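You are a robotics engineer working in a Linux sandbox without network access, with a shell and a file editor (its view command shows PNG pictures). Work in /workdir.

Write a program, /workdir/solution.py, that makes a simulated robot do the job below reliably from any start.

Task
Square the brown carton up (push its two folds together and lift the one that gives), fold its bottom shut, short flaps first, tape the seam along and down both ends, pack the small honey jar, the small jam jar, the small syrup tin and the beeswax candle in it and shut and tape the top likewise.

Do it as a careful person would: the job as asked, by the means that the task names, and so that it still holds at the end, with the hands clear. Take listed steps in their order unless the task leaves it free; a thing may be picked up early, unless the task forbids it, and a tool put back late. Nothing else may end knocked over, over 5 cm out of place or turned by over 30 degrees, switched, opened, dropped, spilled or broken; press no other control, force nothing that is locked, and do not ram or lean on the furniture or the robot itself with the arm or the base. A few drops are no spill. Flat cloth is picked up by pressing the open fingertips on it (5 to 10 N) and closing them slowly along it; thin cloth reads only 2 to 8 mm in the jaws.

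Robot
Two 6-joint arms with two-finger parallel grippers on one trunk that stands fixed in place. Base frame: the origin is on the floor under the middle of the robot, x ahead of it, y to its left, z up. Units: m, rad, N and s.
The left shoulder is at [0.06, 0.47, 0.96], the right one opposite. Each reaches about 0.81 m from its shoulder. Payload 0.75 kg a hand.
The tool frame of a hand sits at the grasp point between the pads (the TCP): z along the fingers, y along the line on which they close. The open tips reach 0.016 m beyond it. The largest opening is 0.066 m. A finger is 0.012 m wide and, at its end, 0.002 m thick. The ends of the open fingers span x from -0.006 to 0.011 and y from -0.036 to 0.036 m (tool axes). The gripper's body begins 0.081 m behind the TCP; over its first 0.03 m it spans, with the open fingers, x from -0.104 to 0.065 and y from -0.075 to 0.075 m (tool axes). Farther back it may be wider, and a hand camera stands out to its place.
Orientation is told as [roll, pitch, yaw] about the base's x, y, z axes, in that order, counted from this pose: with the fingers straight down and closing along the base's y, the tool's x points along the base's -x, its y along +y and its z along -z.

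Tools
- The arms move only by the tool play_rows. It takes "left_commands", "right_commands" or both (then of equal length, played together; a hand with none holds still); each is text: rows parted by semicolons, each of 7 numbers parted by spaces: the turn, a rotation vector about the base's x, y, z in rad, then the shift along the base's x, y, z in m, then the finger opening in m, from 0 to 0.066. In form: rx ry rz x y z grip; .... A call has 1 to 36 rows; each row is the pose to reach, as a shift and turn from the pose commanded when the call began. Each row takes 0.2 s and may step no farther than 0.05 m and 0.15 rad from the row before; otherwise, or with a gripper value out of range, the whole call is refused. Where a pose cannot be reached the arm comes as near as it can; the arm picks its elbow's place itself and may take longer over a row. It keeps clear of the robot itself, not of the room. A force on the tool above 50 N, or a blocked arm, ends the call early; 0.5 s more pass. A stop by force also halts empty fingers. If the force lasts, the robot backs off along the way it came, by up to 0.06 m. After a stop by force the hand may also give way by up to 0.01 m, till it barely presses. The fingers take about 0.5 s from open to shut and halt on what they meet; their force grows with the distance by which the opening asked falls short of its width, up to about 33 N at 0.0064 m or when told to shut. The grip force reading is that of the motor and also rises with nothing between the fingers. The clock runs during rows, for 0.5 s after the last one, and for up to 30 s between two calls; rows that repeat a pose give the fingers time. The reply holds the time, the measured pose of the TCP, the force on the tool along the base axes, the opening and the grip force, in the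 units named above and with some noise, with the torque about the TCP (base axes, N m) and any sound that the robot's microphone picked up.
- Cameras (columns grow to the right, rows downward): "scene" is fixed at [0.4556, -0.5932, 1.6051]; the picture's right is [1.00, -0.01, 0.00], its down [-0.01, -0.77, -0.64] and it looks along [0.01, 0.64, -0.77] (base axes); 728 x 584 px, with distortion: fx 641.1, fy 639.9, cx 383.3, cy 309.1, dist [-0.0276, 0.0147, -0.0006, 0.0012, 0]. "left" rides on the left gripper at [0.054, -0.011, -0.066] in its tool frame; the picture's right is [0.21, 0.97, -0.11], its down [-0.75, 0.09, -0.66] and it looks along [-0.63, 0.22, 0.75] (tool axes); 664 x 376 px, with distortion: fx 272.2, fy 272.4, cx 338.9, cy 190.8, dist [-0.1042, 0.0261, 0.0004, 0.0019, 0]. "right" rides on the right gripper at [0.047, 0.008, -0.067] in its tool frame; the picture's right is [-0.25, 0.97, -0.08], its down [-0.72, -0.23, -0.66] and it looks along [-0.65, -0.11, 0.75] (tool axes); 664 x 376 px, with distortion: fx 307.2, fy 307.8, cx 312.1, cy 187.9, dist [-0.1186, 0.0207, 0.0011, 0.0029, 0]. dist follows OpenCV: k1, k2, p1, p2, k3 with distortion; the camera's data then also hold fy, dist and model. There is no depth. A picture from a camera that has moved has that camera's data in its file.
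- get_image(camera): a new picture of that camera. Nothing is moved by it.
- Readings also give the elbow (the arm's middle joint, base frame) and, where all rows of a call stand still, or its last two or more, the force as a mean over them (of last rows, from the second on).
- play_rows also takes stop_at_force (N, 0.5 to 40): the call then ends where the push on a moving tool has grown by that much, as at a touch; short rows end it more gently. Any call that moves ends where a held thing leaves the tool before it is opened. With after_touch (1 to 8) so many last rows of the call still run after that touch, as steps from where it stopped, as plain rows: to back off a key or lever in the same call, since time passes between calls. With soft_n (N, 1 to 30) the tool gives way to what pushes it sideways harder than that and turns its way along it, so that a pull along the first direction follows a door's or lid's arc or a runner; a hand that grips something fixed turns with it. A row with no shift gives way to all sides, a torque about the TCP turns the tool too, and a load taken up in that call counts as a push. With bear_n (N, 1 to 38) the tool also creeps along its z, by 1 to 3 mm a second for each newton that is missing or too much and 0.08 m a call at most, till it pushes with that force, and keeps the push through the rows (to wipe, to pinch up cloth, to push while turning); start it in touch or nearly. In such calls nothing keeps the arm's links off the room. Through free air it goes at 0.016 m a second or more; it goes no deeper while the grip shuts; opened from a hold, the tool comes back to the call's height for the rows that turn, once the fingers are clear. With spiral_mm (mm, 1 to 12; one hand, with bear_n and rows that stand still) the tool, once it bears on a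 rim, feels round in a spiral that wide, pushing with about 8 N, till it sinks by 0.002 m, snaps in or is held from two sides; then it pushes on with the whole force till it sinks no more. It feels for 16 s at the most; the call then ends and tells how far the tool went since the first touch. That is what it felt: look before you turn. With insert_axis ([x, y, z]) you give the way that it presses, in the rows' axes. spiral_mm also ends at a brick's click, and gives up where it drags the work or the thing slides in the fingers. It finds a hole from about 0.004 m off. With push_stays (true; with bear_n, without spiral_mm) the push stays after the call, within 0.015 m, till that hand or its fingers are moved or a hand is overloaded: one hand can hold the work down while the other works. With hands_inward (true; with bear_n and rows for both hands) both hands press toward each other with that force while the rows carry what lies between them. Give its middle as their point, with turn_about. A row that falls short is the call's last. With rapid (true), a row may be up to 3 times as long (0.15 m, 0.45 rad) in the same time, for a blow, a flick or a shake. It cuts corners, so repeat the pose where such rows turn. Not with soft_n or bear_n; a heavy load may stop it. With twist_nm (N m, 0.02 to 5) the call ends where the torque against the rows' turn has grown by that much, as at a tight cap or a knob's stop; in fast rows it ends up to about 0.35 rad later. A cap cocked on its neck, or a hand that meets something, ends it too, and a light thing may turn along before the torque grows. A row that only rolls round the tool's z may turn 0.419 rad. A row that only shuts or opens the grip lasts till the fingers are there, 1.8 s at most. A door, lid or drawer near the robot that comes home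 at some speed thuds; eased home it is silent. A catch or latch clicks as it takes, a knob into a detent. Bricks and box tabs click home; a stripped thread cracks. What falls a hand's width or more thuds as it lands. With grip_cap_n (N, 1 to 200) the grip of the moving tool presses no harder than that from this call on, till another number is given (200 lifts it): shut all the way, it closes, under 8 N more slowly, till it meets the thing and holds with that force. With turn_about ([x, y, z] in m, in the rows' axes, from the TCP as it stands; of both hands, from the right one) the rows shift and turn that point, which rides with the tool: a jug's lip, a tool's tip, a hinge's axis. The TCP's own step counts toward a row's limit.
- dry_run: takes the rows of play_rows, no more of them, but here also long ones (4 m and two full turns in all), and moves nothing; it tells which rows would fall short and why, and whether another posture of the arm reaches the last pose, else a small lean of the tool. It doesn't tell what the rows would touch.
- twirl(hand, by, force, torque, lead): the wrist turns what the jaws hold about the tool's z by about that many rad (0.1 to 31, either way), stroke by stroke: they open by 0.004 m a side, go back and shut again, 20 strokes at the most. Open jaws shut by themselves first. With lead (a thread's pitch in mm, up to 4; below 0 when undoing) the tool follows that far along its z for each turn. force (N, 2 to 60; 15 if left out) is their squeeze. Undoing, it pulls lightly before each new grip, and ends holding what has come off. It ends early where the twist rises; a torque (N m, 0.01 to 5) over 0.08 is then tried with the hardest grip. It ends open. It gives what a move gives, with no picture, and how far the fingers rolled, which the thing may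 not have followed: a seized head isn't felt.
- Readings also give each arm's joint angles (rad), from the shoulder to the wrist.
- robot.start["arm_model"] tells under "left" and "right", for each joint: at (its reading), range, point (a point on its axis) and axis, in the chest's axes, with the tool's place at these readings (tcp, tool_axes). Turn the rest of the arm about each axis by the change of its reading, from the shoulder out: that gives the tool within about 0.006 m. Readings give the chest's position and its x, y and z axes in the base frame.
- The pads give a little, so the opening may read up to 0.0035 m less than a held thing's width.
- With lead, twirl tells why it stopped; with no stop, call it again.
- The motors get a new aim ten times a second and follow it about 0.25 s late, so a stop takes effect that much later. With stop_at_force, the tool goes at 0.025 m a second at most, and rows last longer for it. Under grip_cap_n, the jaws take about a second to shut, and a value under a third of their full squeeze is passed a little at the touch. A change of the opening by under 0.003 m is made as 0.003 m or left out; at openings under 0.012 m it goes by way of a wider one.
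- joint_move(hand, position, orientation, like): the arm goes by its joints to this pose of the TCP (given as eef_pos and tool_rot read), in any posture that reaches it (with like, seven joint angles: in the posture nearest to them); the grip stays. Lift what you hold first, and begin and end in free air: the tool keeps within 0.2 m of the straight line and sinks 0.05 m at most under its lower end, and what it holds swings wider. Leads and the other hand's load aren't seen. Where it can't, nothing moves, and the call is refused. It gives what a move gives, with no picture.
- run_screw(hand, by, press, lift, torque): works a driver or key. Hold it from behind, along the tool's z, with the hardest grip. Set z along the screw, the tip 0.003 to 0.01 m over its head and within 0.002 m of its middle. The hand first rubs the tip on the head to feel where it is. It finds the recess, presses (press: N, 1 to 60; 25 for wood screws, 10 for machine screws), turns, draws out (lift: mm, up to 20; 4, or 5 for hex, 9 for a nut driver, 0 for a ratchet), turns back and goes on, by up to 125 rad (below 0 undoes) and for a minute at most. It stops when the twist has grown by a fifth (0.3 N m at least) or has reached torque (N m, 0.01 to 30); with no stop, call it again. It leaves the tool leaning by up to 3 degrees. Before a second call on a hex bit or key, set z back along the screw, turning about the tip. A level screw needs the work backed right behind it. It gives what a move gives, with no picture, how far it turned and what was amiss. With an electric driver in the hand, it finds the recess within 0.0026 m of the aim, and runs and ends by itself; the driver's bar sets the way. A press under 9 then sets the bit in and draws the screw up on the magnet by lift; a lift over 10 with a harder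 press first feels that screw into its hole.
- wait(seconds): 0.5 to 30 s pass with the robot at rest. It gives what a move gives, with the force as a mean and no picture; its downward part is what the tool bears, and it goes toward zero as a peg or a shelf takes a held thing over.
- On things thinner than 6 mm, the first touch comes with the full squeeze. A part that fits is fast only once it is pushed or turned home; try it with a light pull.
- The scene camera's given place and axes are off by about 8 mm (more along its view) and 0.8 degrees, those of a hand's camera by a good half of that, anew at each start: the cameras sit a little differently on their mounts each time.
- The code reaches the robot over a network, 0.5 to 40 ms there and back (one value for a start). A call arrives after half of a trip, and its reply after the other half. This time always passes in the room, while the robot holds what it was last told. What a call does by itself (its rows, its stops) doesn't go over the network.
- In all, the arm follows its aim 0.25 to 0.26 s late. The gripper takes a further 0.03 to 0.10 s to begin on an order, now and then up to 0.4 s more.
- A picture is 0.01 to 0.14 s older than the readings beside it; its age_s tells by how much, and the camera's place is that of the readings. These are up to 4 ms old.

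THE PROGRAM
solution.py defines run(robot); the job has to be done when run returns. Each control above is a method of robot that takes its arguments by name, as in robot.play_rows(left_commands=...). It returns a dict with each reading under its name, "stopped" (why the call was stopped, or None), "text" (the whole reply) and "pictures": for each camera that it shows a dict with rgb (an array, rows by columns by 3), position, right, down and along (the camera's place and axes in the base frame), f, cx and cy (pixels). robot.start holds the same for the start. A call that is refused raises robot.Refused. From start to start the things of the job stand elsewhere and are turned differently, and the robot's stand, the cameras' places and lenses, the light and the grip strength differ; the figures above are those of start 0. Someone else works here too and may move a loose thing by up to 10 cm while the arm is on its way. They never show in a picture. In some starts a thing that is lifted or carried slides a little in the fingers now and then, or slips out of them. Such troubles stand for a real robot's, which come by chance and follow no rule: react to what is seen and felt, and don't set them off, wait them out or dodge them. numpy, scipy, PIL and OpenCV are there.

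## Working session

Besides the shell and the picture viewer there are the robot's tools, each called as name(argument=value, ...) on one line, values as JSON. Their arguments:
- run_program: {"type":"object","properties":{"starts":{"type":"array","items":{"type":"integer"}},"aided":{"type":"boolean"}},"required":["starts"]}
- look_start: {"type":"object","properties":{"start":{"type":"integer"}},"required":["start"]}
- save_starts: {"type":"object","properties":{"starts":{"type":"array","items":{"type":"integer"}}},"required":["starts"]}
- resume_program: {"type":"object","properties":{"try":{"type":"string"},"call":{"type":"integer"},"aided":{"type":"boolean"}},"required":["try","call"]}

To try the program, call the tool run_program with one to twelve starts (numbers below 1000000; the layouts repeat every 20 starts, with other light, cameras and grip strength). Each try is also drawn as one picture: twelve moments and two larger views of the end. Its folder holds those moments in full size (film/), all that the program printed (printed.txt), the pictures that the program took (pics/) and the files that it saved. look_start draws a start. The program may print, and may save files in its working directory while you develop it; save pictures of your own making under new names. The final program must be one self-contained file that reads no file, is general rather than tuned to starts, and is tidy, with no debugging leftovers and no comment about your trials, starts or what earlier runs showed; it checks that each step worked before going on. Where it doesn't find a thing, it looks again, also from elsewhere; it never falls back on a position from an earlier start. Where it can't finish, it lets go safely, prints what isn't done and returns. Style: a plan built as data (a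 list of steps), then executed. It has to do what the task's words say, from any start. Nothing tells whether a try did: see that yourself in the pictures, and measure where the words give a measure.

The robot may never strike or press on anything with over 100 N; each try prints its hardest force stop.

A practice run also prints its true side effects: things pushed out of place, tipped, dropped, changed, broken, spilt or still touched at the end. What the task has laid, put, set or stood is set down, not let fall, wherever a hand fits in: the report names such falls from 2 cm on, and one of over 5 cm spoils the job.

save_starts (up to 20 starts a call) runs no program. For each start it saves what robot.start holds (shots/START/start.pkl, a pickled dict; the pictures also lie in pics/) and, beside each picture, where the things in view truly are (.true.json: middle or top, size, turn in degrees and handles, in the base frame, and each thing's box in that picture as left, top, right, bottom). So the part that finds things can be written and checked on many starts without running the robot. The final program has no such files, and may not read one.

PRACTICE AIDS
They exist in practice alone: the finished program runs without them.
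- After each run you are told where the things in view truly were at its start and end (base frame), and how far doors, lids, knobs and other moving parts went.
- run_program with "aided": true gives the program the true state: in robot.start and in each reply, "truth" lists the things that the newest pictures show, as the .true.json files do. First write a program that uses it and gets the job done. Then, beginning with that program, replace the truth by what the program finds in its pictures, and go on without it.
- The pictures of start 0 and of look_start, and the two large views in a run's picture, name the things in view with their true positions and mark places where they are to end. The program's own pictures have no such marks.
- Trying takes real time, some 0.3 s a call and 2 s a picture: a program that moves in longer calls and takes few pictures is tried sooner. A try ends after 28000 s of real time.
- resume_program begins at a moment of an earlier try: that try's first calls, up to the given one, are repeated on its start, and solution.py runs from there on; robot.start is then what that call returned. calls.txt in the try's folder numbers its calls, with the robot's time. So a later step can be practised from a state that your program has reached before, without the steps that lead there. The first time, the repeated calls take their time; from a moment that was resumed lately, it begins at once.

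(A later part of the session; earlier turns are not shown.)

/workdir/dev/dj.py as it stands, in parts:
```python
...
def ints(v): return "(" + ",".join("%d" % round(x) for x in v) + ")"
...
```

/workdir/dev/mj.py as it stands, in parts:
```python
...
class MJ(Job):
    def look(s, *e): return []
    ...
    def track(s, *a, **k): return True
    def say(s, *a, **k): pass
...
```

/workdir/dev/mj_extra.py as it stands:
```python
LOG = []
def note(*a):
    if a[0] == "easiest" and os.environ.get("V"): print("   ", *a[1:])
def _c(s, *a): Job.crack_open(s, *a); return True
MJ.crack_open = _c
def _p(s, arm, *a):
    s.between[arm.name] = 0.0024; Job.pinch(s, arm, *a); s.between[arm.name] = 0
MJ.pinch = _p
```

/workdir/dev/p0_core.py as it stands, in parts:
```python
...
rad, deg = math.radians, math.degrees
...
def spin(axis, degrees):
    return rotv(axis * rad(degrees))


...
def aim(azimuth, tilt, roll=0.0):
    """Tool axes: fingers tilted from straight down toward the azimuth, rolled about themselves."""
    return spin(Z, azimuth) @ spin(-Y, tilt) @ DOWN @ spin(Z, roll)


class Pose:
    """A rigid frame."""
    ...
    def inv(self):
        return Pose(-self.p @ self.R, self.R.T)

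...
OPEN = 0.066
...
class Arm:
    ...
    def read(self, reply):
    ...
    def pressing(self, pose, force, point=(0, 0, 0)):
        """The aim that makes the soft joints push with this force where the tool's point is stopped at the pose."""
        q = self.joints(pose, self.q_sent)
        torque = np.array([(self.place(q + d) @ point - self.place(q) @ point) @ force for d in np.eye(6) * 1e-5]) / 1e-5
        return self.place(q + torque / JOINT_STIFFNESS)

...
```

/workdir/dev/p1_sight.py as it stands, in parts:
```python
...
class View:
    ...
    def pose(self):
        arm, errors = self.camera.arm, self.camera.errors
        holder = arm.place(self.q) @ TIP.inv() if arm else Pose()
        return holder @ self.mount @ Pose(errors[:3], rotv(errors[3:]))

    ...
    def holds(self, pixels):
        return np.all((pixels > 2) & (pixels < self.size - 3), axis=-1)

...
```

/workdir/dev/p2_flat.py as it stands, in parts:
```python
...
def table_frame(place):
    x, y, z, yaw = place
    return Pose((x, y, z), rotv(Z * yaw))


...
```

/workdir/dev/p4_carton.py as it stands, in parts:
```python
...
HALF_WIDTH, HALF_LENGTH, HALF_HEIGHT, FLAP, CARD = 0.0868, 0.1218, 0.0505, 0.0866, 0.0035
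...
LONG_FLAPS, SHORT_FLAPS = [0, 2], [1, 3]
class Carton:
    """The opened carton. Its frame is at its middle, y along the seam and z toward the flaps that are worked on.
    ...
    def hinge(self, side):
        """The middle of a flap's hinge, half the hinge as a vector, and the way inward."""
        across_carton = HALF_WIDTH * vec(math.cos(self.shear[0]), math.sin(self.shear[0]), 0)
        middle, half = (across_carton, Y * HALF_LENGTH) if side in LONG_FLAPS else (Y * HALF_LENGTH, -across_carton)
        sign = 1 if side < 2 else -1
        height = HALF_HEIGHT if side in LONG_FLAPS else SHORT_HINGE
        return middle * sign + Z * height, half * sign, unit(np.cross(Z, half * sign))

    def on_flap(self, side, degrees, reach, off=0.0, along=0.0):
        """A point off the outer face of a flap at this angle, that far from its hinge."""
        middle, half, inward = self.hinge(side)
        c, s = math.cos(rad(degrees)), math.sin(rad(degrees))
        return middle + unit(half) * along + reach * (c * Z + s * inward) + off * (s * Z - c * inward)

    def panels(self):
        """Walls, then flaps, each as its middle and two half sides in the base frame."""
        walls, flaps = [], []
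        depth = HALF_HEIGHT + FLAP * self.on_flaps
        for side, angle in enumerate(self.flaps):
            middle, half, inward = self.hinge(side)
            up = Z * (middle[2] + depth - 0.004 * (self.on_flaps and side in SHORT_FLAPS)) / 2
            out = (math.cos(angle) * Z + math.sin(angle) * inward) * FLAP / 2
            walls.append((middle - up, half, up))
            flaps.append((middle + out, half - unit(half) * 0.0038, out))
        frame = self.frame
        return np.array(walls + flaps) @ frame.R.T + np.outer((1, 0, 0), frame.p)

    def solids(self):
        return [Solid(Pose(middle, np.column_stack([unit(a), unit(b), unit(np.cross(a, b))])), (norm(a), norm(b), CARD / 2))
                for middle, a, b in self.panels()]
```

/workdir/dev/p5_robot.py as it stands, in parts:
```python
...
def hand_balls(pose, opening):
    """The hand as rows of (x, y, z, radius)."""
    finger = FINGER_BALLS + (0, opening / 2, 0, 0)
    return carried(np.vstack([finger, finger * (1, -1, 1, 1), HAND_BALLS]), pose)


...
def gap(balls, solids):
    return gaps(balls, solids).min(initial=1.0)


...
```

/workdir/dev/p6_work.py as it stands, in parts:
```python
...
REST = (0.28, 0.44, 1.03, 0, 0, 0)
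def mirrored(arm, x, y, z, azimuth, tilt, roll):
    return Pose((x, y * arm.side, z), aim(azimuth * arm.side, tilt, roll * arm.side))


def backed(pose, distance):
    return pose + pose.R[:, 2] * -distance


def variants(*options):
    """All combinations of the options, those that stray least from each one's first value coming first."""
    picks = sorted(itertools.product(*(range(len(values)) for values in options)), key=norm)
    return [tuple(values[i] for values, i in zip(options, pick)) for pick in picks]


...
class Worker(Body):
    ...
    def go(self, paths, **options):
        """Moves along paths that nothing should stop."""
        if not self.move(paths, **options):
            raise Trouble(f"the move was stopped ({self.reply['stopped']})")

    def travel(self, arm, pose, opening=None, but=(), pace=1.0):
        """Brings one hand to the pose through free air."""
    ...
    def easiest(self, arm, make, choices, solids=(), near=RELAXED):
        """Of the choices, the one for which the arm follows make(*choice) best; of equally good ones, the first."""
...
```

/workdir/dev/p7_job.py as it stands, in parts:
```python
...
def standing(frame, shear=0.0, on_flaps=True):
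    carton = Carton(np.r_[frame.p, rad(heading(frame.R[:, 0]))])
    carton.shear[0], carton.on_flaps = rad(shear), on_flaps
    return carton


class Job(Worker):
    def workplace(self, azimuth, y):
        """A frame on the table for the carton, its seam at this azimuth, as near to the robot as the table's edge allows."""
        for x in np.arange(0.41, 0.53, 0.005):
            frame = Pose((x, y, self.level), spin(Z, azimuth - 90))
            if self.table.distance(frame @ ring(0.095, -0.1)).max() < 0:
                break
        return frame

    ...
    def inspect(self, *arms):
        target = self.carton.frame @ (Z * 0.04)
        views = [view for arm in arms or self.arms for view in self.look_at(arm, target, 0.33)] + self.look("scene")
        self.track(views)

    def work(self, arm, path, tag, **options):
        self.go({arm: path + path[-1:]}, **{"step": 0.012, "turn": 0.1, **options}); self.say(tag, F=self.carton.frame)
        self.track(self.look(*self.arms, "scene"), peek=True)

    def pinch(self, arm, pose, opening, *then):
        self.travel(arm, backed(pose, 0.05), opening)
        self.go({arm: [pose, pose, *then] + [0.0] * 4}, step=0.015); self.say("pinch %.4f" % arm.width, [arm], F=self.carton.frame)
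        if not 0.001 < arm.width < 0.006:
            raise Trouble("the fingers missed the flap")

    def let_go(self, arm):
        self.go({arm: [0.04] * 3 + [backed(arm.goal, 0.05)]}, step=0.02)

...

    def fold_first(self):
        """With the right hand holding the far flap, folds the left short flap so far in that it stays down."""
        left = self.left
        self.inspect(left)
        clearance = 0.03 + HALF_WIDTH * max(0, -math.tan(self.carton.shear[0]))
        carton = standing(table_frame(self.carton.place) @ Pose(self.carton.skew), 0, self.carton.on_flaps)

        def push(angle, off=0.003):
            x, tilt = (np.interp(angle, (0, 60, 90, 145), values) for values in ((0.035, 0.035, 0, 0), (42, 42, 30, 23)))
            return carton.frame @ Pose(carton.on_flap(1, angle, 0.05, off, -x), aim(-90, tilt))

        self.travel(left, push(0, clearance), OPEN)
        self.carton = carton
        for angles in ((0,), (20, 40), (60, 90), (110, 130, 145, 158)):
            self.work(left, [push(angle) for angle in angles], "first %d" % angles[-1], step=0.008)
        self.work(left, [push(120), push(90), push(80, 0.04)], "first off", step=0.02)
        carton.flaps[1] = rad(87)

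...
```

```bash
cd /workdir/dev && python3 - <<'E'
s=open("p7_job.py").read()
a=s.index("    def fold_first(")
s=s[:a]+'''    def bend(self, arm, side, path, holder=None, extra=0.0):
        """Moves the fingertips along the path over a flap, with the push that its crease takes; the holder pushes back."""
        frame = self.carton.frame
        forces = [frame.R @ self.carton.resistance(side, frame.inv() @ pose.p, extra) for pose in path]
        paths = {arm: [arm.pressing(pose, force) for pose, force in zip(path, forces)]}
        if holder:
            paths[holder] = [holder.pressing(self.holds[holder], force * (-0.7, -0.7, 0)) for force in forces]
        self.go({arm: path + path[-1:] for arm, path in paths.items()}, step=0.01); self.say("bend", F=frame)
        self.track(self.look(*self.arms, "scene"), peek=True)

    def fold_first(self):
        """With the right hand holding the far flap, folds the left short flap so far in that it stays down."""
        left, right = self.arms
        self.inspect(left)
        clearance = 0.03 + HALF_WIDTH * max(0, -math.tan(self.carton.shear[0]))
        carton = standing(table_frame(self.carton.place) @ Pose(self.carton.skew), 0, self.carton.on_flaps)

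        def push(angle, off=0.003):
            x, tilt = (np.interp(angle, (0, 50, 90, 145), values) for values in ((0.035, 0.035, 0, 0), (42, 42, 30, 23)))
            return carton.frame @ Pose(carton.on_flap(1, angle, 0.063, off, -x), aim(-90, tilt))

        self.travel(left, push(0, clearance), OPEN)
        self.carton, self.holds = carton, {right: right.goal}
        self.go({left: [push(0)]}, step=0.01)
        for angles in ((15, 30), (45, 60), (75, 90), (105, 120), (133, 145)):
            self.bend(left, 1, [push(angle) for angle in angles], right)
        self.bend(left, 1, [push(145)], right, 0.3)
        self.work(left, [push(120), push(90), push(80, 0.04)], "first off", step=0.02)
        carton.flaps[1] = rad(87)

    def fold_rest(self):
        left, right = self.arms

        def far_flap(angle):
            return self.carton.frame @ Pose(self.carton.hinge(0)[0], spin(Y, -angle)) @ Pose((0, 0.088, 0.05), aim(-90, 40))

        self.pinch(left, far_flap(0), 0.04)
        self.let_go(right)
        flaps = self.carton.flaps
        carton = self.carton = standing(self.workplace(128, -0.07), 0, self.carton.on_flaps)
        carton.flaps = flaps
        self.travel(right, mirrored(right, *REST))
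        self.work(left, [far_flap(0)], "dragged", step=0.01, turn=0.06)
        self.holds = {left: left.goal}

        def short(turn, tilt, x):
            return [carton.frame @ Pose(carton.on_flap(3, angle, reach, off, x), aim(90 + turn, tilt))
                    for angle, reach, off in [(0, 0.063, 0.03)] + [(angle, 0.063, 0.003) for angle in range(0, 80, 15)] + [(93, 0.045, 0.002)]]

        def near(turn, tilt):
            return [carton.frame @ Pose(carton.on_flap(2, angle, 0.065, off, 0.03), aim(turn, tilt))
                    for angle, off in [(0, 0.03)] + [(angle, 0.003) for angle in range(0, 91, 15)]]

        def far(angle, off=0.003):
            return carton.frame @ Pose(carton.on_flap(0, angle, 0.065, off, 0.03) - X * 0.02, aim(-90, np.interp(angle, (30, 90), (34, 42))))

        first, *path = short(*self.easiest(right, short, variants((0, -15, -30), (45, 55), (0, -0.02, 0.02)), carton.solids()[4:7]))
        self.travel(right, first, 0.0)
        self.bend(right, 3, path[:3], left)
        self.bend(right, 3, path[3:], left)
        self.work(left, [far_flap(angle) for angle in (16,)], "far 16")
        self.work(left, [far_flap(angle) for angle in (32, 48)], "far 48")
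        carton.flaps[:] = np.radians([48, 87, 0, 87])
        self.go({right: [backed(path[-1], 0.05)]})
        first, *path = near(*self.easiest(right, near, variants((27, 45, 10, 65), (38, 28))))
        self.travel(right, first)
        self.holds = {left: left.goal}
        self.bend(right, 2, path[:3], left)
        self.bend(right, 2, path[3:], left)
        self.go({left: [far_flap(30)]})
        self.let_go(left)
        carton.flaps[:] = np.radians([28, 90, 90, 90])
        self.travel(left, far(15, 0.01) + Z * 0.03, 0.04)
        self.work(left, [far(15, 0.01)], "at far")
        self.bend(left, 0, [far(angle) for angle in range(30, 91, 15)])
        carton.flaps[:] = rad(90)
        self.work(right, [backed(path[-1], 0.06)], "free")
'''
open("p7_job.py","w").write(s)
s=open("p4_carton.py").read()
s=s.replace('''    def panels(self''','''    def flap_through(self, side, point):
        """The angle of the flap whose outer face touches the point, and the point's distance from the hinge."""
        middle, _, inward = self.hinge(side)
        across_hinge, up = (point - middle) @ inward, (point - middle)[2]
        reach = math.hypot(across_hinge, up)
        return deg(math.atan2(across_hinge, up) + 0.003 / reach), reach

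    def resistance(self, side, point, extra=0.0):
        """The force at this point that bends the flap from where it rests to there."""
        angle, reach = self.flap_through(side, point)
        rest = deg(self.flaps[side])
        torque = (0.25 + 0.0018 * angle) * np.interp(angle, (rest, 15 + 1.5 * rest), (0, 1.3 if side in LONG_FLAPS else 1)) + extra
        return (self.on_flap(side, angle, 0, -1) - self.on_flap(side, angle, 0)) * torque / reach

    def panels(self''')
open("p4_carton.py","w").write(s)
E
python3 mj.py "square_up stand_up fold_first fold_rest" 8 && ./mkd survey square_up stand_up fold_first fold_rest
```

```text
8 ok 136s/3s hon(37,-32)(32,-36) syr(60,22)(58,38)
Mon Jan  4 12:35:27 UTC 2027
```

resume_program(try="063_start8", call=109, aided=true)

```text
start 8: the program ran to its end; ended at 183 s after 22 calls; force stops 1, the hardest at 52 N; side effects: gift carton left bottom is still touched; gift carton back bottom is still touched; picture: runs/064_start8/film.png
truly, at the start (base frame, m): brown carton middle [0.453, 0.035, 0.733], turned -101.0 degrees; small honey jar middle [0.37, -0.324, 0.765], turned -25.0 degrees; brown carton inside top [0.41, 0.044, 0.82], turned -101.0 degrees; small jam jar middle [0.614, 0.293, 0.762], turned -13.0 degrees; small syrup tin middle [0.603, 0.22, 0.767], turned 33.0 degrees; beeswax candle middle [0.602, -0.31, 0.76], turned -23.0 degrees; brown carton back bottom flap middle [0.329, -0.114, 0.743], turned to 0.0 degrees (shut 90.0, open 0.0); brown carton back wall middle [0.422, -0.131, 0.743], turned to 178.0 degrees (shut 90.0, open 0.0); brown carton left bottom flap middle [0.372, 0.087, 0.74], turned to 0.0 degrees (shut 90.0, open 0.0); brown carton front bottom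 flap middle [0.361, 0.053, 0.733], turned to 0.0 degrees (shut 90.0, open 0.0); brown carton back top flap middle [0.514, -0.149, 0.743], turned to 0.0 degrees (shut 90.0, open 0.0); brown carton left wall middle [0.46, 0.07, 0.74], turned to 2.0 degrees (shut 90.0, open 0.0); brown carton left top flap middle [0.548, 0.053, 0.74], turned to 0.0 degrees (shut 90.0, open 0.0); brown carton front top flap middle [0.546, 0.018, 0.733], turned to 0.0 degrees (shut 90.0, open 0.0); red tape gun middle [0.451, -0.45, 0.76], turned 31.0 degrees
truly, at the end (base frame, m): brown carton middle [0.328, -0.064, 0.868], turned -90.0 degrees; brown carton inside top [0.415, -0.064, 0.912], turned -90.0 degrees; small jam jar middle [0.614, 0.293, 0.762], turned -13.0 degrees; small syrup tin middle [0.573, 0.363, 0.767], turned 33.0 degrees; beeswax candle middle [0.602, -0.31, 0.76], turned -23.0 degrees; brown carton left bottom flap middle [0.414, 0.018, 0.93], turned to 69.4 degrees (shut 90.0, open 0.0); brown carton back bottom flap middle [0.5, -0.063, 0.962], turned to 1.7 degrees (shut 90.0, open 0.0); brown carton left wall middle [0.414, 0.058, 0.868], turned to 89.9 degrees (shut 90.0, open 0.0); brown carton right bottom flap middle [0.415, -0.186, 0.958], turned to -0.0 degrees (shut 90.0, open 0.0); brown carton back wall middle [0.502, -0.063, 0.868], turned to 90.1 degrees (shut 90.0, open 0.0); brown carton front bottom flap middle [0.328, -0.064, 0.962], turned to 0.0 degrees (shut 90.0, open 0.0); brown carton right wall middle [0.416, -0.186, 0.868], turned to 89.9 degrees (shut 90.0, open 0.0); brown carton left top flap middle [0.414, 0.059, 0.778], turned to -0.8 degrees (shut 90.0, open 0.0); brown carton back top flap middle [0.501, -0.063, 0.774], turned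 to 0.3 degrees (shut 90.0, open 0.0); brown carton front top flap middle [0.329, -0.064, 0.774], turned to 1.2 degrees (shut 90.0, open 0.0); carton leaflet middle [0.779, -0.022, 0.864], turned -104.0 degrees
truly, parts that move: brown carton back bottom flap turns from 90 (shut) to 0 (open) degrees: 0 at the start, -1.4 to 2.5 on the way, 1.7 at the end; brown carton back wall turns from 90 (shut) to 0 (open) degrees: 178 at the start, 88.5 to 178 on the way, 90.1 at the end; brown carton left bottom flap turns from 90 (shut) to 0 (open) degrees: 0 at the start, 0 to 69.4 on the way, 69.4 at the end; brown carton front bottom flap turns from 90 (shut) to 0 (open) degrees: 0 at the start, 0 to 0 on the way, 0 at the end; brown carton back top flap turns from 90 (shut) to 0 (open) degrees: 0 at the start, -0.6 to 0.8 on the way, 0.3 at the end; brown carton left wall turns from 90 (shut) to 0 (open) degrees: 2 at the start, 2 to 91.5 on the way, 89.9 at the end; brown carton left top flap turns from 90 (shut) to 0 (open) degrees: 0 at the start, -0.8 to 0 on the way, -0.8 at the end; brown carton front top flap turns from 90 (shut) to 0 (open) degrees: 0 at the start, 0 to 2.1 on the way, 1.2 at the end
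resumed 063_start8 stand_up 0.0002
TROUBLE fold_first the move was stopped (stopped in row 3 (left hand): the force on the tool passed its limit at 52 N (the readings are from after the stop); the commanded pose is now the measured one) [1419, 1401, 1041]
```

```bash
cd /workdir/dev && ./nt 64 -
```

```text
== 064_start8
guess (-16,-15,0) yaw1 sh-25/-39 fl(0,0,0,0)/(0,0,0,0) dz0
bend L(39,96,101) e(8,8,1) F(-12,16,0) R(89,-47,111) e(9,-8,-2) F(-1,-9,2) ft=2 lb=29 lw=92
guess (-4,3,0) yaw-1 sh0/1 fl(0,0,0,0)/(-1,29,0,0) dz-1
bend L(32,74,82) e(9,5,11) F(-10,13,5) R(89,-47,111) e(7,-6,-2) F(7,2,8) lb=57 lw=91
guess (-2,2,0) yaw-1 sh0/1 fl(0,0,0,0)/(-1,57,0,0) dz-1
bend L(30,79,74) e(32,15,38) F(1,17,22) R(87,-47,111) e(3,-2,-1) F(5,2,10) ft=2 lb=64 lw=90
guess (-2,2,0) yaw-1 sh0/-0 fl(0,0,0,0)/(1,64,0,0) dz-1
bend L(32,80,70) e(32,3,68) F(10,5,46) R(87,-48,111) e(0,3,0) F(6,7,10) kb=2 lb=69 lw=90
guess (-3,2,0) yaw-1 sh0/0 fl(0,0,0,0)/(2,69,0,0) dz-1
TEXT 22 stopped in row 3 (left hand): the force on the tool passed its limit at 52 N (the readings are from after the stop); the commanded pose is now the measured one
TROUBLE the move was stopped (stopped in row 3 (left hand): the force on the tool passed its limit at 52 N (the readings are from after the stop); the commanded pose is n
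```

```bash
cd /workdir/dev && sed -i 's/(0, 50, 90, 145), values) for values in ((0.035, 0.035, 0, 0), (42, 42, 30, 23)))/(15, 45, 90, 145), values) for values in ((0.033, 0, 0, 0), (42, 42, 40, 23)))/' p7_job.py && ./mkd survey square_up stand_up fold_first fold_rest
```

```text
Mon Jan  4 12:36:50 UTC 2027
```

resume_program(try="063_start8", call=109, aided=true)

```text
start 8: the program ran to its end; ended at 223 s after 65 calls; force stops 1, the hardest at 50 N; side effects: gift carton back bottom is still touched; gift carton left bottom is still touched; gift carton front bottom is still touched; picture: runs/065_start8/film.png
truly, at the start (base frame, m): brown carton middle [0.453, 0.035, 0.733], turned -101.0 degrees; small honey jar middle [0.37, -0.324, 0.765], turned -25.0 degrees; brown carton inside top [0.41, 0.044, 0.82], turned -101.0 degrees; small jam jar middle [0.614, 0.293, 0.762], turned -13.0 degrees; small syrup tin middle [0.603, 0.22, 0.767], turned 33.0 degrees; beeswax candle middle [0.602, -0.31, 0.76], turned -23.0 degrees; brown carton back bottom flap middle [0.329, -0.114, 0.743], turned to 0.0 degrees (shut 90.0, open 0.0); brown carton back wall middle [0.422, -0.131, 0.743], turned to 178.0 degrees (shut 90.0, open 0.0); brown carton left bottom flap middle [0.372, 0.087, 0.74], turned to 0.0 degrees (shut 90.0, open 0.0); brown carton front bottom flap middle [0.361, 0.053, 0.733], turned to 0.0 degrees (shut 90.0, open 0.0); brown carton back top flap middle [0.514, -0.149, 0.743], turned to 0.0 degrees (shut 90.0, open 0.0); brown carton left wall middle [0.46, 0.07, 0.74], turned to 2.0 degrees (shut 90.0, open 0.0); brown carton left top flap middle [0.548, 0.053, 0.74], turned to 0.0 degrees (shut 90.0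, open 0.0); brown carton front top flap middle [0.546, 0.018, 0.733], turned to 0.0 degrees (shut 90.0, open 0.0); red tape gun middle [0.451, -0.45, 0.76], turned 31.0 degrees
truly, at the end (base frame, m): brown carton middle [0.348, -0.04, 0.866], turned -23.0 degrees; brown carton inside top [0.381, 0.04, 0.912], turned -23.0 degrees; small jam jar middle [0.614, 0.293, 0.762], turned -13.0 degrees; small syrup tin middle [0.573, 0.363, 0.767], turned 33.0 degrees; brown carton left bottom flap middle [0.326, 0.019, 0.945], turned to 42.6 degrees (shut 90.0, open 0.0); brown carton front bottom flap middle [0.338, -0.062, 0.953], turned to -32.0 degrees (shut 90.0, open 0.0); brown carton back bottom flap middle [0.495, 0.016, 0.957], turned to 26.6 degrees (shut 90.0, open 0.0); brown carton left wall middle [0.314, 0.046, 0.867], turned to 47.5 degrees (shut 90.0, open 0.0); brown carton right bottom flap middle [0.542, -0.062, 0.955], turned to -16.2 degrees (shut 90.0, open 0.0); brown carton back wall middle [0.503, 0.035, 0.868], turned to 132.4 degrees (shut 90.0, open 0.0); brown carton right wall middle [0.537, -0.05, 0.867], turned to 47.6 degrees (shut 90.0, open 0.0); brown carton left top flap middle [0.315, 0.048, 0.777], turned to -0.7 degrees (shut 90.0, open 0.0); brown carton back top flap middle [0.504, 0.037, 0.774], turned to -0.1 degrees (shut 90.0, open 0.0); brown carton right top flap middle [0.538, -0.049, 0.777], turned to -0.3 degrees (shut 90.0, open 0.0); red tape gun middle [0.451, -0.45, 0.76], turned 31.0 degrees; carton leaflet middle [0.779, -0.022, 0.864], turned -104.0 degrees
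truly, parts that move: brown carton back bottom flap turns from 90 (shut) to 0 (open) degrees: 0 at the start, -1.2 to 27.6 on the way, 26.6 at the end; brown carton back wall turns from 90 (shut) to 0 (open) degrees: 178 at the start, 92.2 to 178 on the way, 132.4 at the end; brown carton left bottom flap turns from 90 (shut) to 0 (open) degrees: 0 at the start, 0 to 101.2 on the way, 42.6 at the end; brown carton front bottom flap turns from 90 (shut) to 0 (open) degrees: 0 at the start, -33.3 to 0 on the way, -32 at the end; brown carton back top flap turns from 90 (shut) to 0 (open) degrees: 0 at the start, -0.5 to 6.8 on the way, -0.1 at the end; brown carton left wall turns from 90 (shut) to 0 (open) degrees: 2 at the start, 2 to 87.8 on the way, 47.5 at the end; brown carton left top flap turns from 90 (shut) to 0 (open) degrees: 0 at the start, -0.8 to 0 on the way, -0.7 at the end; brown carton front top flap turns from 90 (shut) to 0 (open) degrees: 0 at the start, -7.1 to 2.4 on the way, -7.1 at the end
resumed 063_start8 stand_up 0.0002
TROUBLE fold_rest the move was stopped (stopped in row 8 (right hand): the force on the tool passed its limit at 50 N (the readings are from after the stop); the commanded pose is now the measured one) [1462, 1401, 1041]
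```

```bash
cd /workdir/dev && ./nt 65 -
```

```text
== 065_start8
guess (-16,-15,0) yaw1 sh-25/-39 fl(0,0,0,0)/(0,0,0,0) dz0
bend L(21,96,103) e(9,7,3) F(15,-3,2) R(86,-42,112) e(5,-3,-2) F(-1,-5,1) ft=2 lb=31 lw=88
guess (3,-1,0) yaw-4 sh0/-2 fl(0,0,0,0)/(-1,31,0,0) dz-0
bend L(5,73,81) e(8,4,9) F(-7,10,6) R(84,-42,112) e(3,-1,-2) F(11,7,11) fb=-2 ft=2 lb=60 lw=86
guess (6,-2,0) yaw-6 sh0/-3 fl(0,0,0,0)/(-1,60,-2,0) dz-1
bend L(5,64,61) e(8,0,26) F(-3,5,17) R(83,-42,111) e(-1,3,-1) F(-9,-4,1) fb=-2 ft=2 lb=83 lw=88
guess (7,-1,0) yaw-5 sh0/-2 fl(0,0,0,0)/(-1,83,-2,0) dz-1
bend L(9,66,54) e(9,-11,52) F(-11,9,24) R(83,-43,112) e(-3,7,1) F(11,14,12) lb=91 lw=88
guess (5,-1,0) yaw-5 sh0/-3 fl(0,0,0,0)/(0,91,-2,0) dz-1
bend L(10,76,47) e(8,-23,65) F(-13,6,28) R(81,-44,111) e(-7,11,1) F(5,10,9) lb=100 lw=88
guess (6,-1,0) yaw-4 sh0/-2 fl(0,0,0,0)/(1,100,-2,0) dz-1
bend L(10,77,47) e(6,-31,72) F(7,-20,40) R(81,-44,111) e(-10,17,3) F(1,11,6) lb=101 lw=88
guess (5,-1,0) yaw-4 sh0/-2 fl(0,0,0,0)/(1,101,-2,0) dz-1
first off L(-1,67,96) e(-1,0,-1) F(-1,-1,-6) R(86,-52,111) e(-5,9,3) F(6,10,12) lb=55 lw=87
guess (0,3,0) yaw-2 sh0/-3 fl(0,0,0,0)/(0,55,-2,0) dz-1
MARK fold_first call 33 t=187.3
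pinch 0.0024 L(86,89,99) e(0,1,-2) F(-14,11,0) lb=55 lw=86
dragged L(86,88,99) e(-1,0,-1) F(1,-13,0) R(-330,-214,165) e(0,-3,1) F(7,-3,3) lb=55 lw=86
guess (2,-1,0) yaw0 sh0/-4 fl(0,87,0,0)/(0,55,-2,0) dz-1
easiest short (0, 45, 0) 0.0
bend L(87,87,100) e(1,2,-3) F(1,9,-5) R(-3,-98,100) e(-2,-12,-1) F(9,-11,2) fb=-8 lb=55 lw=82 rb=18
guess (2,-8,0) yaw2 sh0/-8 fl(0,87,0,0)/(0,55,-8,18) dz-1
bend L(90,92,100) e(4,4,0) F(2,-6,1) R(-3,-92,43) e(2,-7,15) F(-1,-6,19) kt=2 fb=-19 lb=47 lw=70 rb=4
guess (-4,-32,0) yaw2 sh0/-19 fl(0,87,0,0)/(0,47,-19,4) dz-0
far 16 L(73,89,101) e(0,1,3) F(1,7,8) R(-3,-93,43) e(2,-8,15) F(-5,-5,19) fb=-19 lb=40 lw=64 rb=4
guess (4,-31,0) yaw-3 sh0/-25 fl(0,87,0,0)/(0,40,-19,4) dz0
far 48 L(45,85,104) e(-4,-3,20) F(0,14,13) R(-3,-92,43) e(2,-7,15) F(-4,-5,17) kb=14 fb=-21 lb=38 lw=58 rb=-5
guess (11,-33,0) yaw-8 sh0/-31 fl(0,87,0,0)/(14,38,-22,-5) dz-1
easiest near (27, 38) 0.0
bend L(53,84,98) e(11,-2,14) F(9,10,11) R(-55,-39,110) e(-1,-7,3) F(-17,-5,6) kb=28 kt=7 fb=-33 ft=-7 lb=44 lw=47 rb=-17
guess (-45,-20,0) yaw-26 sh0/-41 fl(48,87,0,87)/(28,44,-33,-17) dz-0
TEXT 65 stopped in row 8 (right hand): the force on the tool passed its limit at 50 N (the readings are from after the stop); the commanded pose is now the measured one
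TROUBLE the move was stopped (stopped in row 8 (right hand): the force on the tool passed its limit at 50 N (the readings are from after the stop); the commanded pose is 
```

```bash
cd /workdir/dev && python3 - <<'E'
s=open("p7_job.py").read()
a=s.index("            x, tilt = (np.interp(angle, (15"); b=s.index("        self.travel(left, push(0, clearance)")
s=s[:a]+'''            reach, tilt = (np.interp(angle, (40, 80, 125, 145), values) for values in ((0.063, 0.043, 0.043, 0.04), (42, 42, 42, 24)))
            return carton.frame @ Pose(carton.on_flap(1, angle, reach, off, -0.033), aim(-90, tilt))

'''+s[b:]
s=s.replace("[(angle, 0.063, 0.003) for angle in range(0, 80, 15)] + [(93, 0.045, 0.002)]]","[(angle, np.interp(angle, (40, 80), (0.063, 0.045)), 0.003) for angle in (0, 15, 30, 45, 60, 75, 94)]]")
s=s.replace("(45, 55), (0, -0.02, 0.02))","(45, 55), (0.04, 0.02))")
open("p7_job.py","w").write(s)
E
./mkd survey square_up stand_up fold_first fold_rest
```

```text
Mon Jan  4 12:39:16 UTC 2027
```

resume_program(try="063_start8", call=109, aided=true)

```text
start 8: the program ran to its end; ended at 230 s after 76 calls; force stops 1, the hardest at 55 N; side effects: gift carton back bottom is still touched; gift carton front bottom is still touched; picture: runs/066_start8/film.png
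truly, at the start (base frame, m): brown carton middle [0.453, 0.035, 0.733], turned -101.0 degrees; small honey jar middle [0.37, -0.324, 0.765], turned -25.0 degrees; brown carton inside top [0.41, 0.044, 0.82], turned -101.0 degrees; small jam jar middle [0.614, 0.293, 0.762], turned -13.0 degrees; small syrup tin middle [0.603, 0.22, 0.767], turned 33.0 degrees; beeswax candle middle [0.602, -0.31, 0.76], turned -23.0 degrees; brown carton back bottom flap middle [0.329, -0.114, 0.743], turned to 0.0 degrees (shut 90.0, open 0.0); brown carton back wall middle [0.422, -0.131, 0.743], turned to 178.0 degrees (shut 90.0, open 0.0); brown carton left bottom flap middle [0.372, 0.087, 0.74], turned to 0.0 degrees (shut 90.0, open 0.0); brown carton front bottom flap middle [0.361, 0.053, 0.733], turned to 0.0 degrees (shut 90.0, open 0.0); brown carton back top flap middle [0.514, -0.149, 0.743], turned to 0.0 degrees (shut 90.0, open 0.0); brown carton left wall middle [0.46, 0.07, 0.74], turned to 2.0 degrees (shut 90.0, open 0.0); brown carton left top flap middle [0.548, 0.053, 0.74], turned to 0.0 degrees (shut 90.0, open 0.0); brown carton front top flap middle [0.546, 0.018, 0.733], turned to 0.0 degrees (shut 90.0, open 0.0); red tape gun middle [0.451, -0.45, 0.76], turned 31.0 degrees
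truly, at the end (base frame, m): brown carton middle [0.334, -0.155, 0.864], turned -42.0 degrees; small jam jar middle [0.614, 0.293, 0.762], turned -13.0 degrees; small syrup tin middle [0.573, 0.363, 0.767], turned 33.0 degrees; beeswax candle middle [0.602, -0.31, 0.76], turned -23.0 degrees; brown carton back bottom flap middle [0.447, -0.03, 0.961], turned to 4.0 degrees (shut 90.0, open 0.0); brown carton right bottom flap middle [0.452, -0.145, 0.925], turned to 72.7 degrees (shut 90.0, open 0.0); brown carton front bottom flap middle [0.335, -0.154, 0.958], turned to 4.1 degrees (shut 90.0, open 0.0); brown carton back wall middle [0.45, -0.026, 0.867], turned to 90.2 degrees (shut 90.0, open 0.0); brown carton left bottom flap middle [0.328, -0.035, 0.935], turned to 57.9 degrees (shut 90.0, open 0.0); brown carton left wall middle [0.302, -0.009, 0.866], turned to 89.8 degrees (shut 90.0, open 0.0); brown carton back top flap middle [0.454, -0.022, 0.774], turned to -4.7 degrees (shut 90.0, open 0.0); brown carton left top flap middle [0.302, -0.008, 0.776], turned to -0.6 degrees (shut 90.0, open 0.0); carton leaflet middle [0.779, -0.022, 0.864], turned -104.0 degrees; red tape gun middle [0.451, -0.45, 0.76], turned 31.0 degrees
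truly, parts that move: brown carton back bottom flap turns from 90 (shut) to 0 (open) degrees: 0 at the start, -2.6 to 8.7 on the way, 4 at the end; brown carton back wall turns from 90 (shut) to 0 (open) degrees: 178 at the start, 88.1 to 178 on the way, 90.2 at the end; brown carton left bottom flap turns from 90 (shut) to 0 (open) degrees: 0 at the start, 0 to 102.2 on the way, 57.9 at the end; brown carton front bottom flap turns from 90 (shut) to 0 (open) degrees: 0 at the start, -4.6 to 7.5 on the way, 4.1 at the end; brown carton back top flap turns from 90 (shut) to 0 (open) degrees: 0 at the start, -4.7 to 6.3 on the way, -4.7 at the end; brown carton left wall turns from 90 (shut) to 0 (open) degrees: 2 at the start, 2 to 91.9 on the way, 89.8 at the end; brown carton left top flap turns from 90 (shut) to 0 (open) degrees: 0 at the start, -0.8 to 0 on the way, -0.6 at the end; brown carton front top flap turns from 90 (shut) to 0 (open) degrees: 0 at the start, -1.5 to 2.1 on the way, 0.5 at the end
resumed 063_start8 stand_up 0.0002
TROUBLE fold_rest the move was stopped (stopped in row 14 (left hand): the force on the tool passed its limit at 55 N (the readings are from after the stop); the commanded pose is now the measured one) [1468, 1401, 1041]
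```

```bash
cd /workdir/dev && ./nt 66 -
```

```text
== 066_start8
guess (-16,-15,0) yaw1 sh-25/-39 fl(0,0,0,0)/(0,0,0,0) dz0
bend L(36,95,102) e(7,7,2) F(-11,14,1) R(88,-45,112) e(7,-6,-2) F(3,-4,2) ft=2 lb=31 lw=90
guess (-1,-1,0) yaw-1 sh0/0 fl(0,0,0,0)/(-1,31,0,0) dz-0
bend L(31,76,82) e(2,-1,17) F(-5,6,15) R(89,-45,111) e(7,-4,-2) F(14,5,11) kt=2 lb=57 lw=90
guess (-2,-1,0) yaw-1 sh0/-0 fl(0,0,0,0)/(-2,57,0,0) dz-1
bend L(36,76,78) e(7,-10,50) F(3,-4,33) R(90,-46,111) e(6,-1,-1) F(-1,-1,-2) kt=5 lb=63 lw=90
guess (-6,-2,0) yaw-0 sh0/-1 fl(0,0,0,0)/(1,63,0,0) dz-1
bend L(41,82,67) e(9,-16,65) F(2,-3,38) R(90,-49,111) e(2,5,1) F(3,5,2) kt=6 lb=75 lw=88
guess (-7,-4,0) yaw1 sh0/-2 fl(0,0,0,0)/(1,75,0,0) dz-1
bend L(36,92,49) e(-3,-30,55) F(-13,-3,23) R(85,-49,111) e(-6,12,3) F(12,16,13) kb=-2 kt=2 ft=2 lb=96 lw=88
guess (0,-5,0) yaw2 sh0/-2 fl(0,0,0,0)/(-2,96,-1,0) dz-1
bend L(34,94,46) e(-7,-43,64) F(4,-25,30) R(82,-48,112) e(-13,22,5) F(9,20,12) kb=-3 kt=2 ft=2 lb=102 lw=88
guess (3,-7,0) yaw3 sh0/-3 fl(0,0,0,0)/(-3,102,-1,0) dz-1
first off L(32,87,92) e(-1,1,-1) F(-2,0,-6) R(91,-60,111) e(-4,10,5) F(9,11,12) kt=6 lb=59 lw=87
guess (-6,7,0) yaw0 sh0/-3 fl(0,0,0,0)/(1,59,-1,0) dz1
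MARK fold_first call 33 t=187.7
pinch 0.0027 L(88,88,99) e(1,0,-2) F(-11,9,0) kb=2 kt=6 lb=58 lw=86
dragged L(86,88,99) e(-1,0,-1) F(2,-13,0) R(-330,-214,164) e(0,-2,1) F(7,-2,4) lb=56 lw=86
guess (2,7,0) yaw0 sh0/-3 fl(0,87,0,0)/(0,56,-2,0) dz-1
easiest short (-15, 45, 0.02) 0.2
bend L(87,87,99) e(0,2,-4) F(1,3,-2) R(17,-97,101) e(-1,-12,1) F(12,-11,1) fb=-5 lb=56 lw=84 rb=30
guess (3,3,0) yaw1 sh0/-5 fl(0,87,0,0)/(-1,56,-5,30) dz-1
bend L(86,89,99) e(-1,0,-1) F(1,-15,1) R(13,-80,29) e(0,4,2) F(3,2,6) lb=56 lw=89 rb=119
guess (3,9,0) yaw0 sh0/-2 fl(0,87,0,0)/(0,56,-1,119) dz-1
far 16 L(74,87,99) e(1,-1,1) F(1,-2,5) R(13,-81,27) e(0,3,0) F(-4,3,6) kb=8 lb=56 lw=87 rb=121
guess (6,10,0) yaw-1 sh0/-3 fl(0,87,0,0)/(8,56,-1,121) dz-1
far 48 L(48,84,103) e(-2,-4,19) F(4,11,13) R(13,-80,28) e(-1,4,1) F(-5,3,5) kb=8 lb=56 lw=87 rb=121
guess (33,11,0) yaw-2 sh0/-2 fl(0,87,0,0)/(8,56,-1,121) dz-1
easiest near (27, 38) 0.0
bend L(43,82,103) e(1,-4,20) F(4,12,12) R(-53,-33,107) e(2,-1,0) F(-9,0,-2) kb=9 lb=57 lw=87 rb=121
guess (36,13,0) yaw-2 sh0/-3 fl(48,87,0,87)/(9,57,0,121) dz-1
bend L(54,85,99) e(4,-3,15) F(3,8,11) R(-21,-35,75) e(8,-4,36) F(-10,-4,35) kb=9 kt=2 lb=58 lw=87 rb=121
guess (24,13,0) yaw-6 sh0/-3 fl(48,87,0,87)/(9,58,0,121) dz-3
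TEXT 70 left hand out of reach, approached as far as the arm can: row 1 (row 1: the arm can't take that pose from this posture; short by 0.0 m and 0.087 rad)
at far L(80,-8,90) e(20,-38,-26) F(0,-6,9) R(-21,-34,71) e(9,-3,32) F(-9,-2,28) fb=7 lb=58 lw=92 rb=84
guess (25,5,0) yaw-6 sh0/2 fl(28,90,90,90)/(-1,58,7,84) dz-3
TEXT 76 stopped in row 14 (left hand): the force on the tool passed its limit at 55 N (the readings are from after the stop); the commanded pose is now the measured one
TROUBLE the move was stopped (stopped in row 14 (left hand): the force on the tool passed its limit at 55 N (the readings are from after the stop); the commanded pose is 
```

```bash
cd /workdir/dev && python3 - <<'E'
s=open("p7_job.py").read()
s=s.replace('''        for angles in ((15, 30), (45, 60), (75, 90), (105, 120), (133, 145)):
''','''        self.bend(left, 1, [push(15), push(35)], right)
        self.go({left: [0.0] * 2})
        for angles in ((45, 60), (75, 90), (105, 120), (133, 145)):
''')
s=s.replace("right, 0.3)","right, 0.2)")
open("p7_job.py","w").write(s)
s=open("p4_carton.py").read()
s=s.replace("torque = (0.25 + 0.0018 * angle) * np.interp(angle, (rest, 15 + 1.5 * rest), (0, 1.3 if side in LONG_FLAPS else 1)) + extra",
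"torque = np.interp(angle, (rest, 15 + 1.5 * rest), (0, 0.28 if side in LONG_FLAPS else 0.2)) + extra")
open("p4_carton.py","w").write(s)
E
cat > t3.py <<'E'
exec(open("lm.py").read())
C=Carton([0,0,0,0])
for x in (0.033,0.015,0):
  out=[]
  for a in (0,15,35,45,60,75,90,105,125,135,145):
    reach, tilt = (np.interp(a, (40, 80, 125, 145), v) for v in ((0.063, 0.043, 0.043, 0.04), (42, 42, 42, 24)))
    B=hand_balls(C.frame@Pose(C.on_flap(1,a,reach,0.003,-x),aim(-90,tilt)),OPEN*(a<40)); out.append(gap(B,[C.solids()[4]])*1000)
  print(x,ints(out))
E
python3 t3.py; ./mkd survey square_up stand_up fold_first fold_rest
```

```text
0.033 (17,7,-2,25,14,12,12,13,18,11,2)
0.015 (30,24,15,28,16,14,14,15,20,13,6)
0 (43,37,30,34,24,22,22,23,27,21,16)
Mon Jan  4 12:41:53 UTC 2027
```

resume_program(try="063_start8", call=109, aided=true)

```text
start 8: the program ran to its end; ended at 233 s after 84 calls; force stops 0; side effects: gift carton back bottom is still touched; picture: runs/067_start8/film.png
truly, at the start (base frame, m): brown carton middle [0.453, 0.035, 0.733], turned -101.0 degrees; small honey jar middle [0.37, -0.324, 0.765], turned -25.0 degrees; brown carton inside top [0.41, 0.044, 0.82], turned -101.0 degrees; small jam jar middle [0.614, 0.293, 0.762], turned -13.0 degrees; small syrup tin middle [0.603, 0.22, 0.767], turned 33.0 degrees; beeswax candle middle [0.602, -0.31, 0.76], turned -23.0 degrees; brown carton back bottom flap middle [0.329, -0.114, 0.743], turned to 0.0 degrees (shut 90.0, open 0.0); brown carton back wall middle [0.422, -0.131, 0.743], turned to 178.0 degrees (shut 90.0, open 0.0); brown carton left bottom flap middle [0.372, 0.087, 0.74], turned to 0.0 degrees (shut 90.0, open 0.0); brown carton front bottom flap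 middle [0.361, 0.053, 0.733], turned to 0.0 degrees (shut 90.0, open 0.0); brown carton back top flap middle [0.514, -0.149, 0.743], turned to 0.0 degrees (shut 90.0, open 0.0); brown carton left wall middle [0.46, 0.07, 0.74], turned to 2.0 degrees (shut 90.0, open 0.0); brown carton left top flap middle [0.548, 0.053, 0.74], turned to 0.0 degrees (shut 90.0, open 0.0); brown carton front top flap middle [0.546, 0.018, 0.733], turned to 0.0 degrees (shut 90.0, open 0.0); red tape gun middle [0.451, -0.45, 0.76], turned 31.0 degrees
truly, at the end (base frame, m): brown carton middle [0.425, -0.11, 0.868], turned -21.0 degrees; brown carton inside top [0.457, -0.03, 0.913], turned -21.0 degrees; small jam jar middle [0.614, 0.293, 0.762], turned -13.0 degrees; small syrup tin middle [0.573, 0.363, 0.767], turned 33.0 degrees; brown carton left bottom flap middle [0.385, -0.003, 0.921], turned to 81.0 degrees (shut 90.0, open 0.0); brown carton front bottom flap middle [0.425, -0.11, 0.962], turned to -0.2 degrees (shut 90.0, open 0.0); brown carton left wall middle [0.347, 0.014, 0.868], turned to 87.6 degrees (shut 90.0, open 0.0); brown carton back bottom flap middle [0.486, 0.029, 0.956], turned to 29.8 degrees (shut 90.0, open 0.0); brown carton right bottom flap middle [0.534, -0.058, 0.917], turned to 88.5 degrees (shut 90.0, open 0.0); brown carton back wall middle [0.495, 0.049, 0.868], turned to 92.3 degrees (shut 90.0, open 0.0); brown carton left top flap middle [0.346, 0.014, 0.778], turned to -0.7 degrees (shut 90.0, open 0.0); brown carton front top flap middle [0.426, -0.111, 0.775], turned to -0.8 degrees (shut 90.0, open 0.0); brown carton right wall middle [0.574, -0.075, 0.869], turned to 87.6 degrees (shut 90.0, open 0.0); brown carton back top flap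 middle [0.494, 0.047, 0.775], turned to 2.5 degrees (shut 90.0, open 0.0); brown carton right top flap middle [0.574, -0.075, 0.779], turned to 0.0 degrees (shut 90.0, open 0.0); carton leaflet middle [0.779, -0.022, 0.864], turned -104.0 degrees
truly, parts that move: brown carton back bottom flap turns from 90 (shut) to 0 (open) degrees: 0 at the start, -1.1 to 49.9 on the way, 29.8 at the end; brown carton back wall turns from 90 (shut) to 0 (open) degrees: 178 at the start, 89.6 to 178 on the way, 92.3 at the end; brown carton left bottom flap turns from 90 (shut) to 0 (open) degrees: 0 at the start, 0 to 140.7 on the way, 81 at the end; brown carton front bottom flap turns from 90 (shut) to 0 (open) degrees: 0 at the start, -2.1 to 8.7 on the way, -0.2 at the end; brown carton back top flap turns from 90 (shut) to 0 (open) degrees: 0 at the start, -1.9 to 2.5 on the way, 2.5 at the end; brown carton left wall turns from 90 (shut) to 0 (open) degrees: 2 at the start, 2 to 90.4 on the way, 87.6 at the end; brown carton left top flap turns from 90 (shut) to 0 (open) degrees: 0 at the start, -0.8 to 0 on the way, -0.7 at the end; brown carton front top flap turns from 90 (shut) to 0 (open) degrees: 0 at the start, -5.1 to 1.9 on the way, -0.8 at the end
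resumed 063_start8 stand_up 0.0002
```

```bash
cd /workdir/dev && ./nt 67 -
```

```text
== 067_start8
guess (-16,-15,0) yaw1 sh-25/-39 fl(0,0,0,0)/(0,0,0,0) dz0
bend L(37,93,101) e(7,7,3) F(-11,15,1) R(90,-47,111) e(8,-6,-2) F(13,2,13) ft=2 lb=31 lw=90
guess (-3,2,0) yaw-1 sh0/0 fl(0,0,0,0)/(-1,31,0,0) dz-1
bend L(35,77,78) e(4,-1,9) F(6,-2,10) R(87,-46,112) e(4,-3,-1) F(6,0,8) lb=59 lw=89
guess (1,2,0) yaw-3 sh0/-1 fl(0,0,0,0)/(-1,59,0,0) dz-1
bend L(33,79,47) e(2,-3,8) F(1,-3,8) R(86,-45,111) e(3,0,-1) F(-5,-2,3) lb=100 lw=88
guess (1,0,0) yaw-4 sh0/-2 fl(0,0,0,0)/(0,100,0,0) dz-1
bend L(32,82,26) e(-1,-8,9) F(7,-8,12) R(86,-45,111) e(1,3,0) F(10,11,10) lb=127 lw=88
guess (1,0,0) yaw-4 sh0/-2 fl(0,0,0,0)/(0,127,0,0) dz-1
bend L(37,96,21) e(2,-11,14) F(-8,3,4) R(84,-46,111) e(-3,5,1) F(-5,0,5) lb=140 lw=86
guess (1,-8,0) yaw1 sh0/-3 fl(0,0,0,0)/(0,140,0,0) dz-1
bend L(37,96,20) e(-1,-20,22) F(6,-14,12) R(83,-46,111) e(-6,12,2) F(9,17,14) kt=-2 lb=141 lw=86
guess (1,-8,0) yaw1 sh0/-3 fl(0,0,0,0)/(0,141,0,0) dz-1
first off L(31,88,91) e(-2,2,-3) F(-2,0,-5) R(85,-49,111) e(-4,8,2) F(11,13,14) lb=94 lw=88
guess (0,0,0) yaw-1 sh0/-2 fl(0,0,0,0)/(-1,93,0,0) dz-1
MARK fold_first call 34 t=188.6
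pinch 0.0024 L(86,88,98) e(-1,0,-3) F(-14,11,0) lb=89 lw=88
dragged L(86,88,98) e(-1,0,-2) F(1,-12,0) R(-331,-212,164) e(-1,-1,1) F(6,-3,5) lb=79 lw=88
guess (3,-1,0) yaw0 sh0/-2 fl(0,87,0,0)/(0,79,0,0) dz-1
easiest short (-15, 45, 0.02) 0.2
bend L(85,87,99) e(-1,1,-3) F(3,-3,-2) R(20,-98,101) e(1,-10,0) F(14,-9,2) lb=79 lw=88 rb=24
guess (4,-2,0) yaw1 sh0/-2 fl(0,87,0,0)/(0,79,0,24) dz-1
bend L(84,89,98) e(-2,0,-2) F(1,-12,-1) R(18,-77,42) e(1,3,5) F(2,1,8) lb=79 lw=88 rb=107
guess (5,-2,0) yaw0 sh0/-2 fl(0,87,0,0)/(0,79,0,107) dz-1
far 16 L(72,89,98) e(-1,1,-1) F(1,-2,2) R(18,-77,42) e(1,3,5) F(4,1,8) kb=13 lb=79 lw=88 rb=108
guess (5,-2,0) yaw-0 sh0/-2 fl(0,87,0,0)/(13,79,0,108) dz-1
far 48 L(51,87,94) e(1,-1,11) F(3,12,7) R(18,-77,41) e(1,3,4) F(2,1,7) kb=30 fb=-2 lb=80 lw=87 rb=109
guess (15,-1,0) yaw-0 sh0/-2 fl(0,87,0,0)/(30,81,-2,109) dz-1
easiest near (27, 38) 0.0
bend L(56,87,86) e(12,-1,3) F(5,5,4) R(-57,-33,108) e(-2,-2,1) F(-14,-2,1) kb=42 fb=9 lb=85 lw=88 rb=88
guess (-20,15,0) yaw-14 sh0/-2 fl(48,87,0,87)/(42,85,9,88) dz-1
bend L(76,89,84) e(26,1,0) F(10,1,1) R(-29,-34,48) e(-3,-4,2) F(-11,-3,13) kb=50 lb=86 lw=88 rb=89
guess (-53,28,0) yaw-21 sh0/-2 fl(48,87,0,87)/(50,86,2,89) dz1
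at far L(61,29,118) e(1,-1,2) F(-1,-2,6) R(-27,-33,41) e(-2,-3,-5) F(-4,-1,1) kb=26 lb=81 lw=88 rb=88
guess (-53,36,0) yaw-30 sh0/-2 fl(28,90,90,90)/(26,81,0,88) dz-1
bend L(3,26,72) e(1,-7,27) F(0,-11,22) R(-27,-33,41) e(-2,-3,-5) F(-3,-1,2) kb=27 lb=80 lw=88 rb=88
guess (-52,36,0) yaw-30 sh0/-2 fl(28,90,90,90)/(27,80,0,88) dz-1
free L(1,27,70) e(-1,-6,25) F(-1,-7,17) R(-56,-47,99) e(-1,-1,-2) F(9,1,-2) kb=30 kt=2 lb=81 lw=88 rb=88
guess (-55,36,0) yaw-30 sh0/-2 fl(90,90,90,90)/(30,81,0,88) dz-0
MARK fold_rest call 84 t=233.3
```

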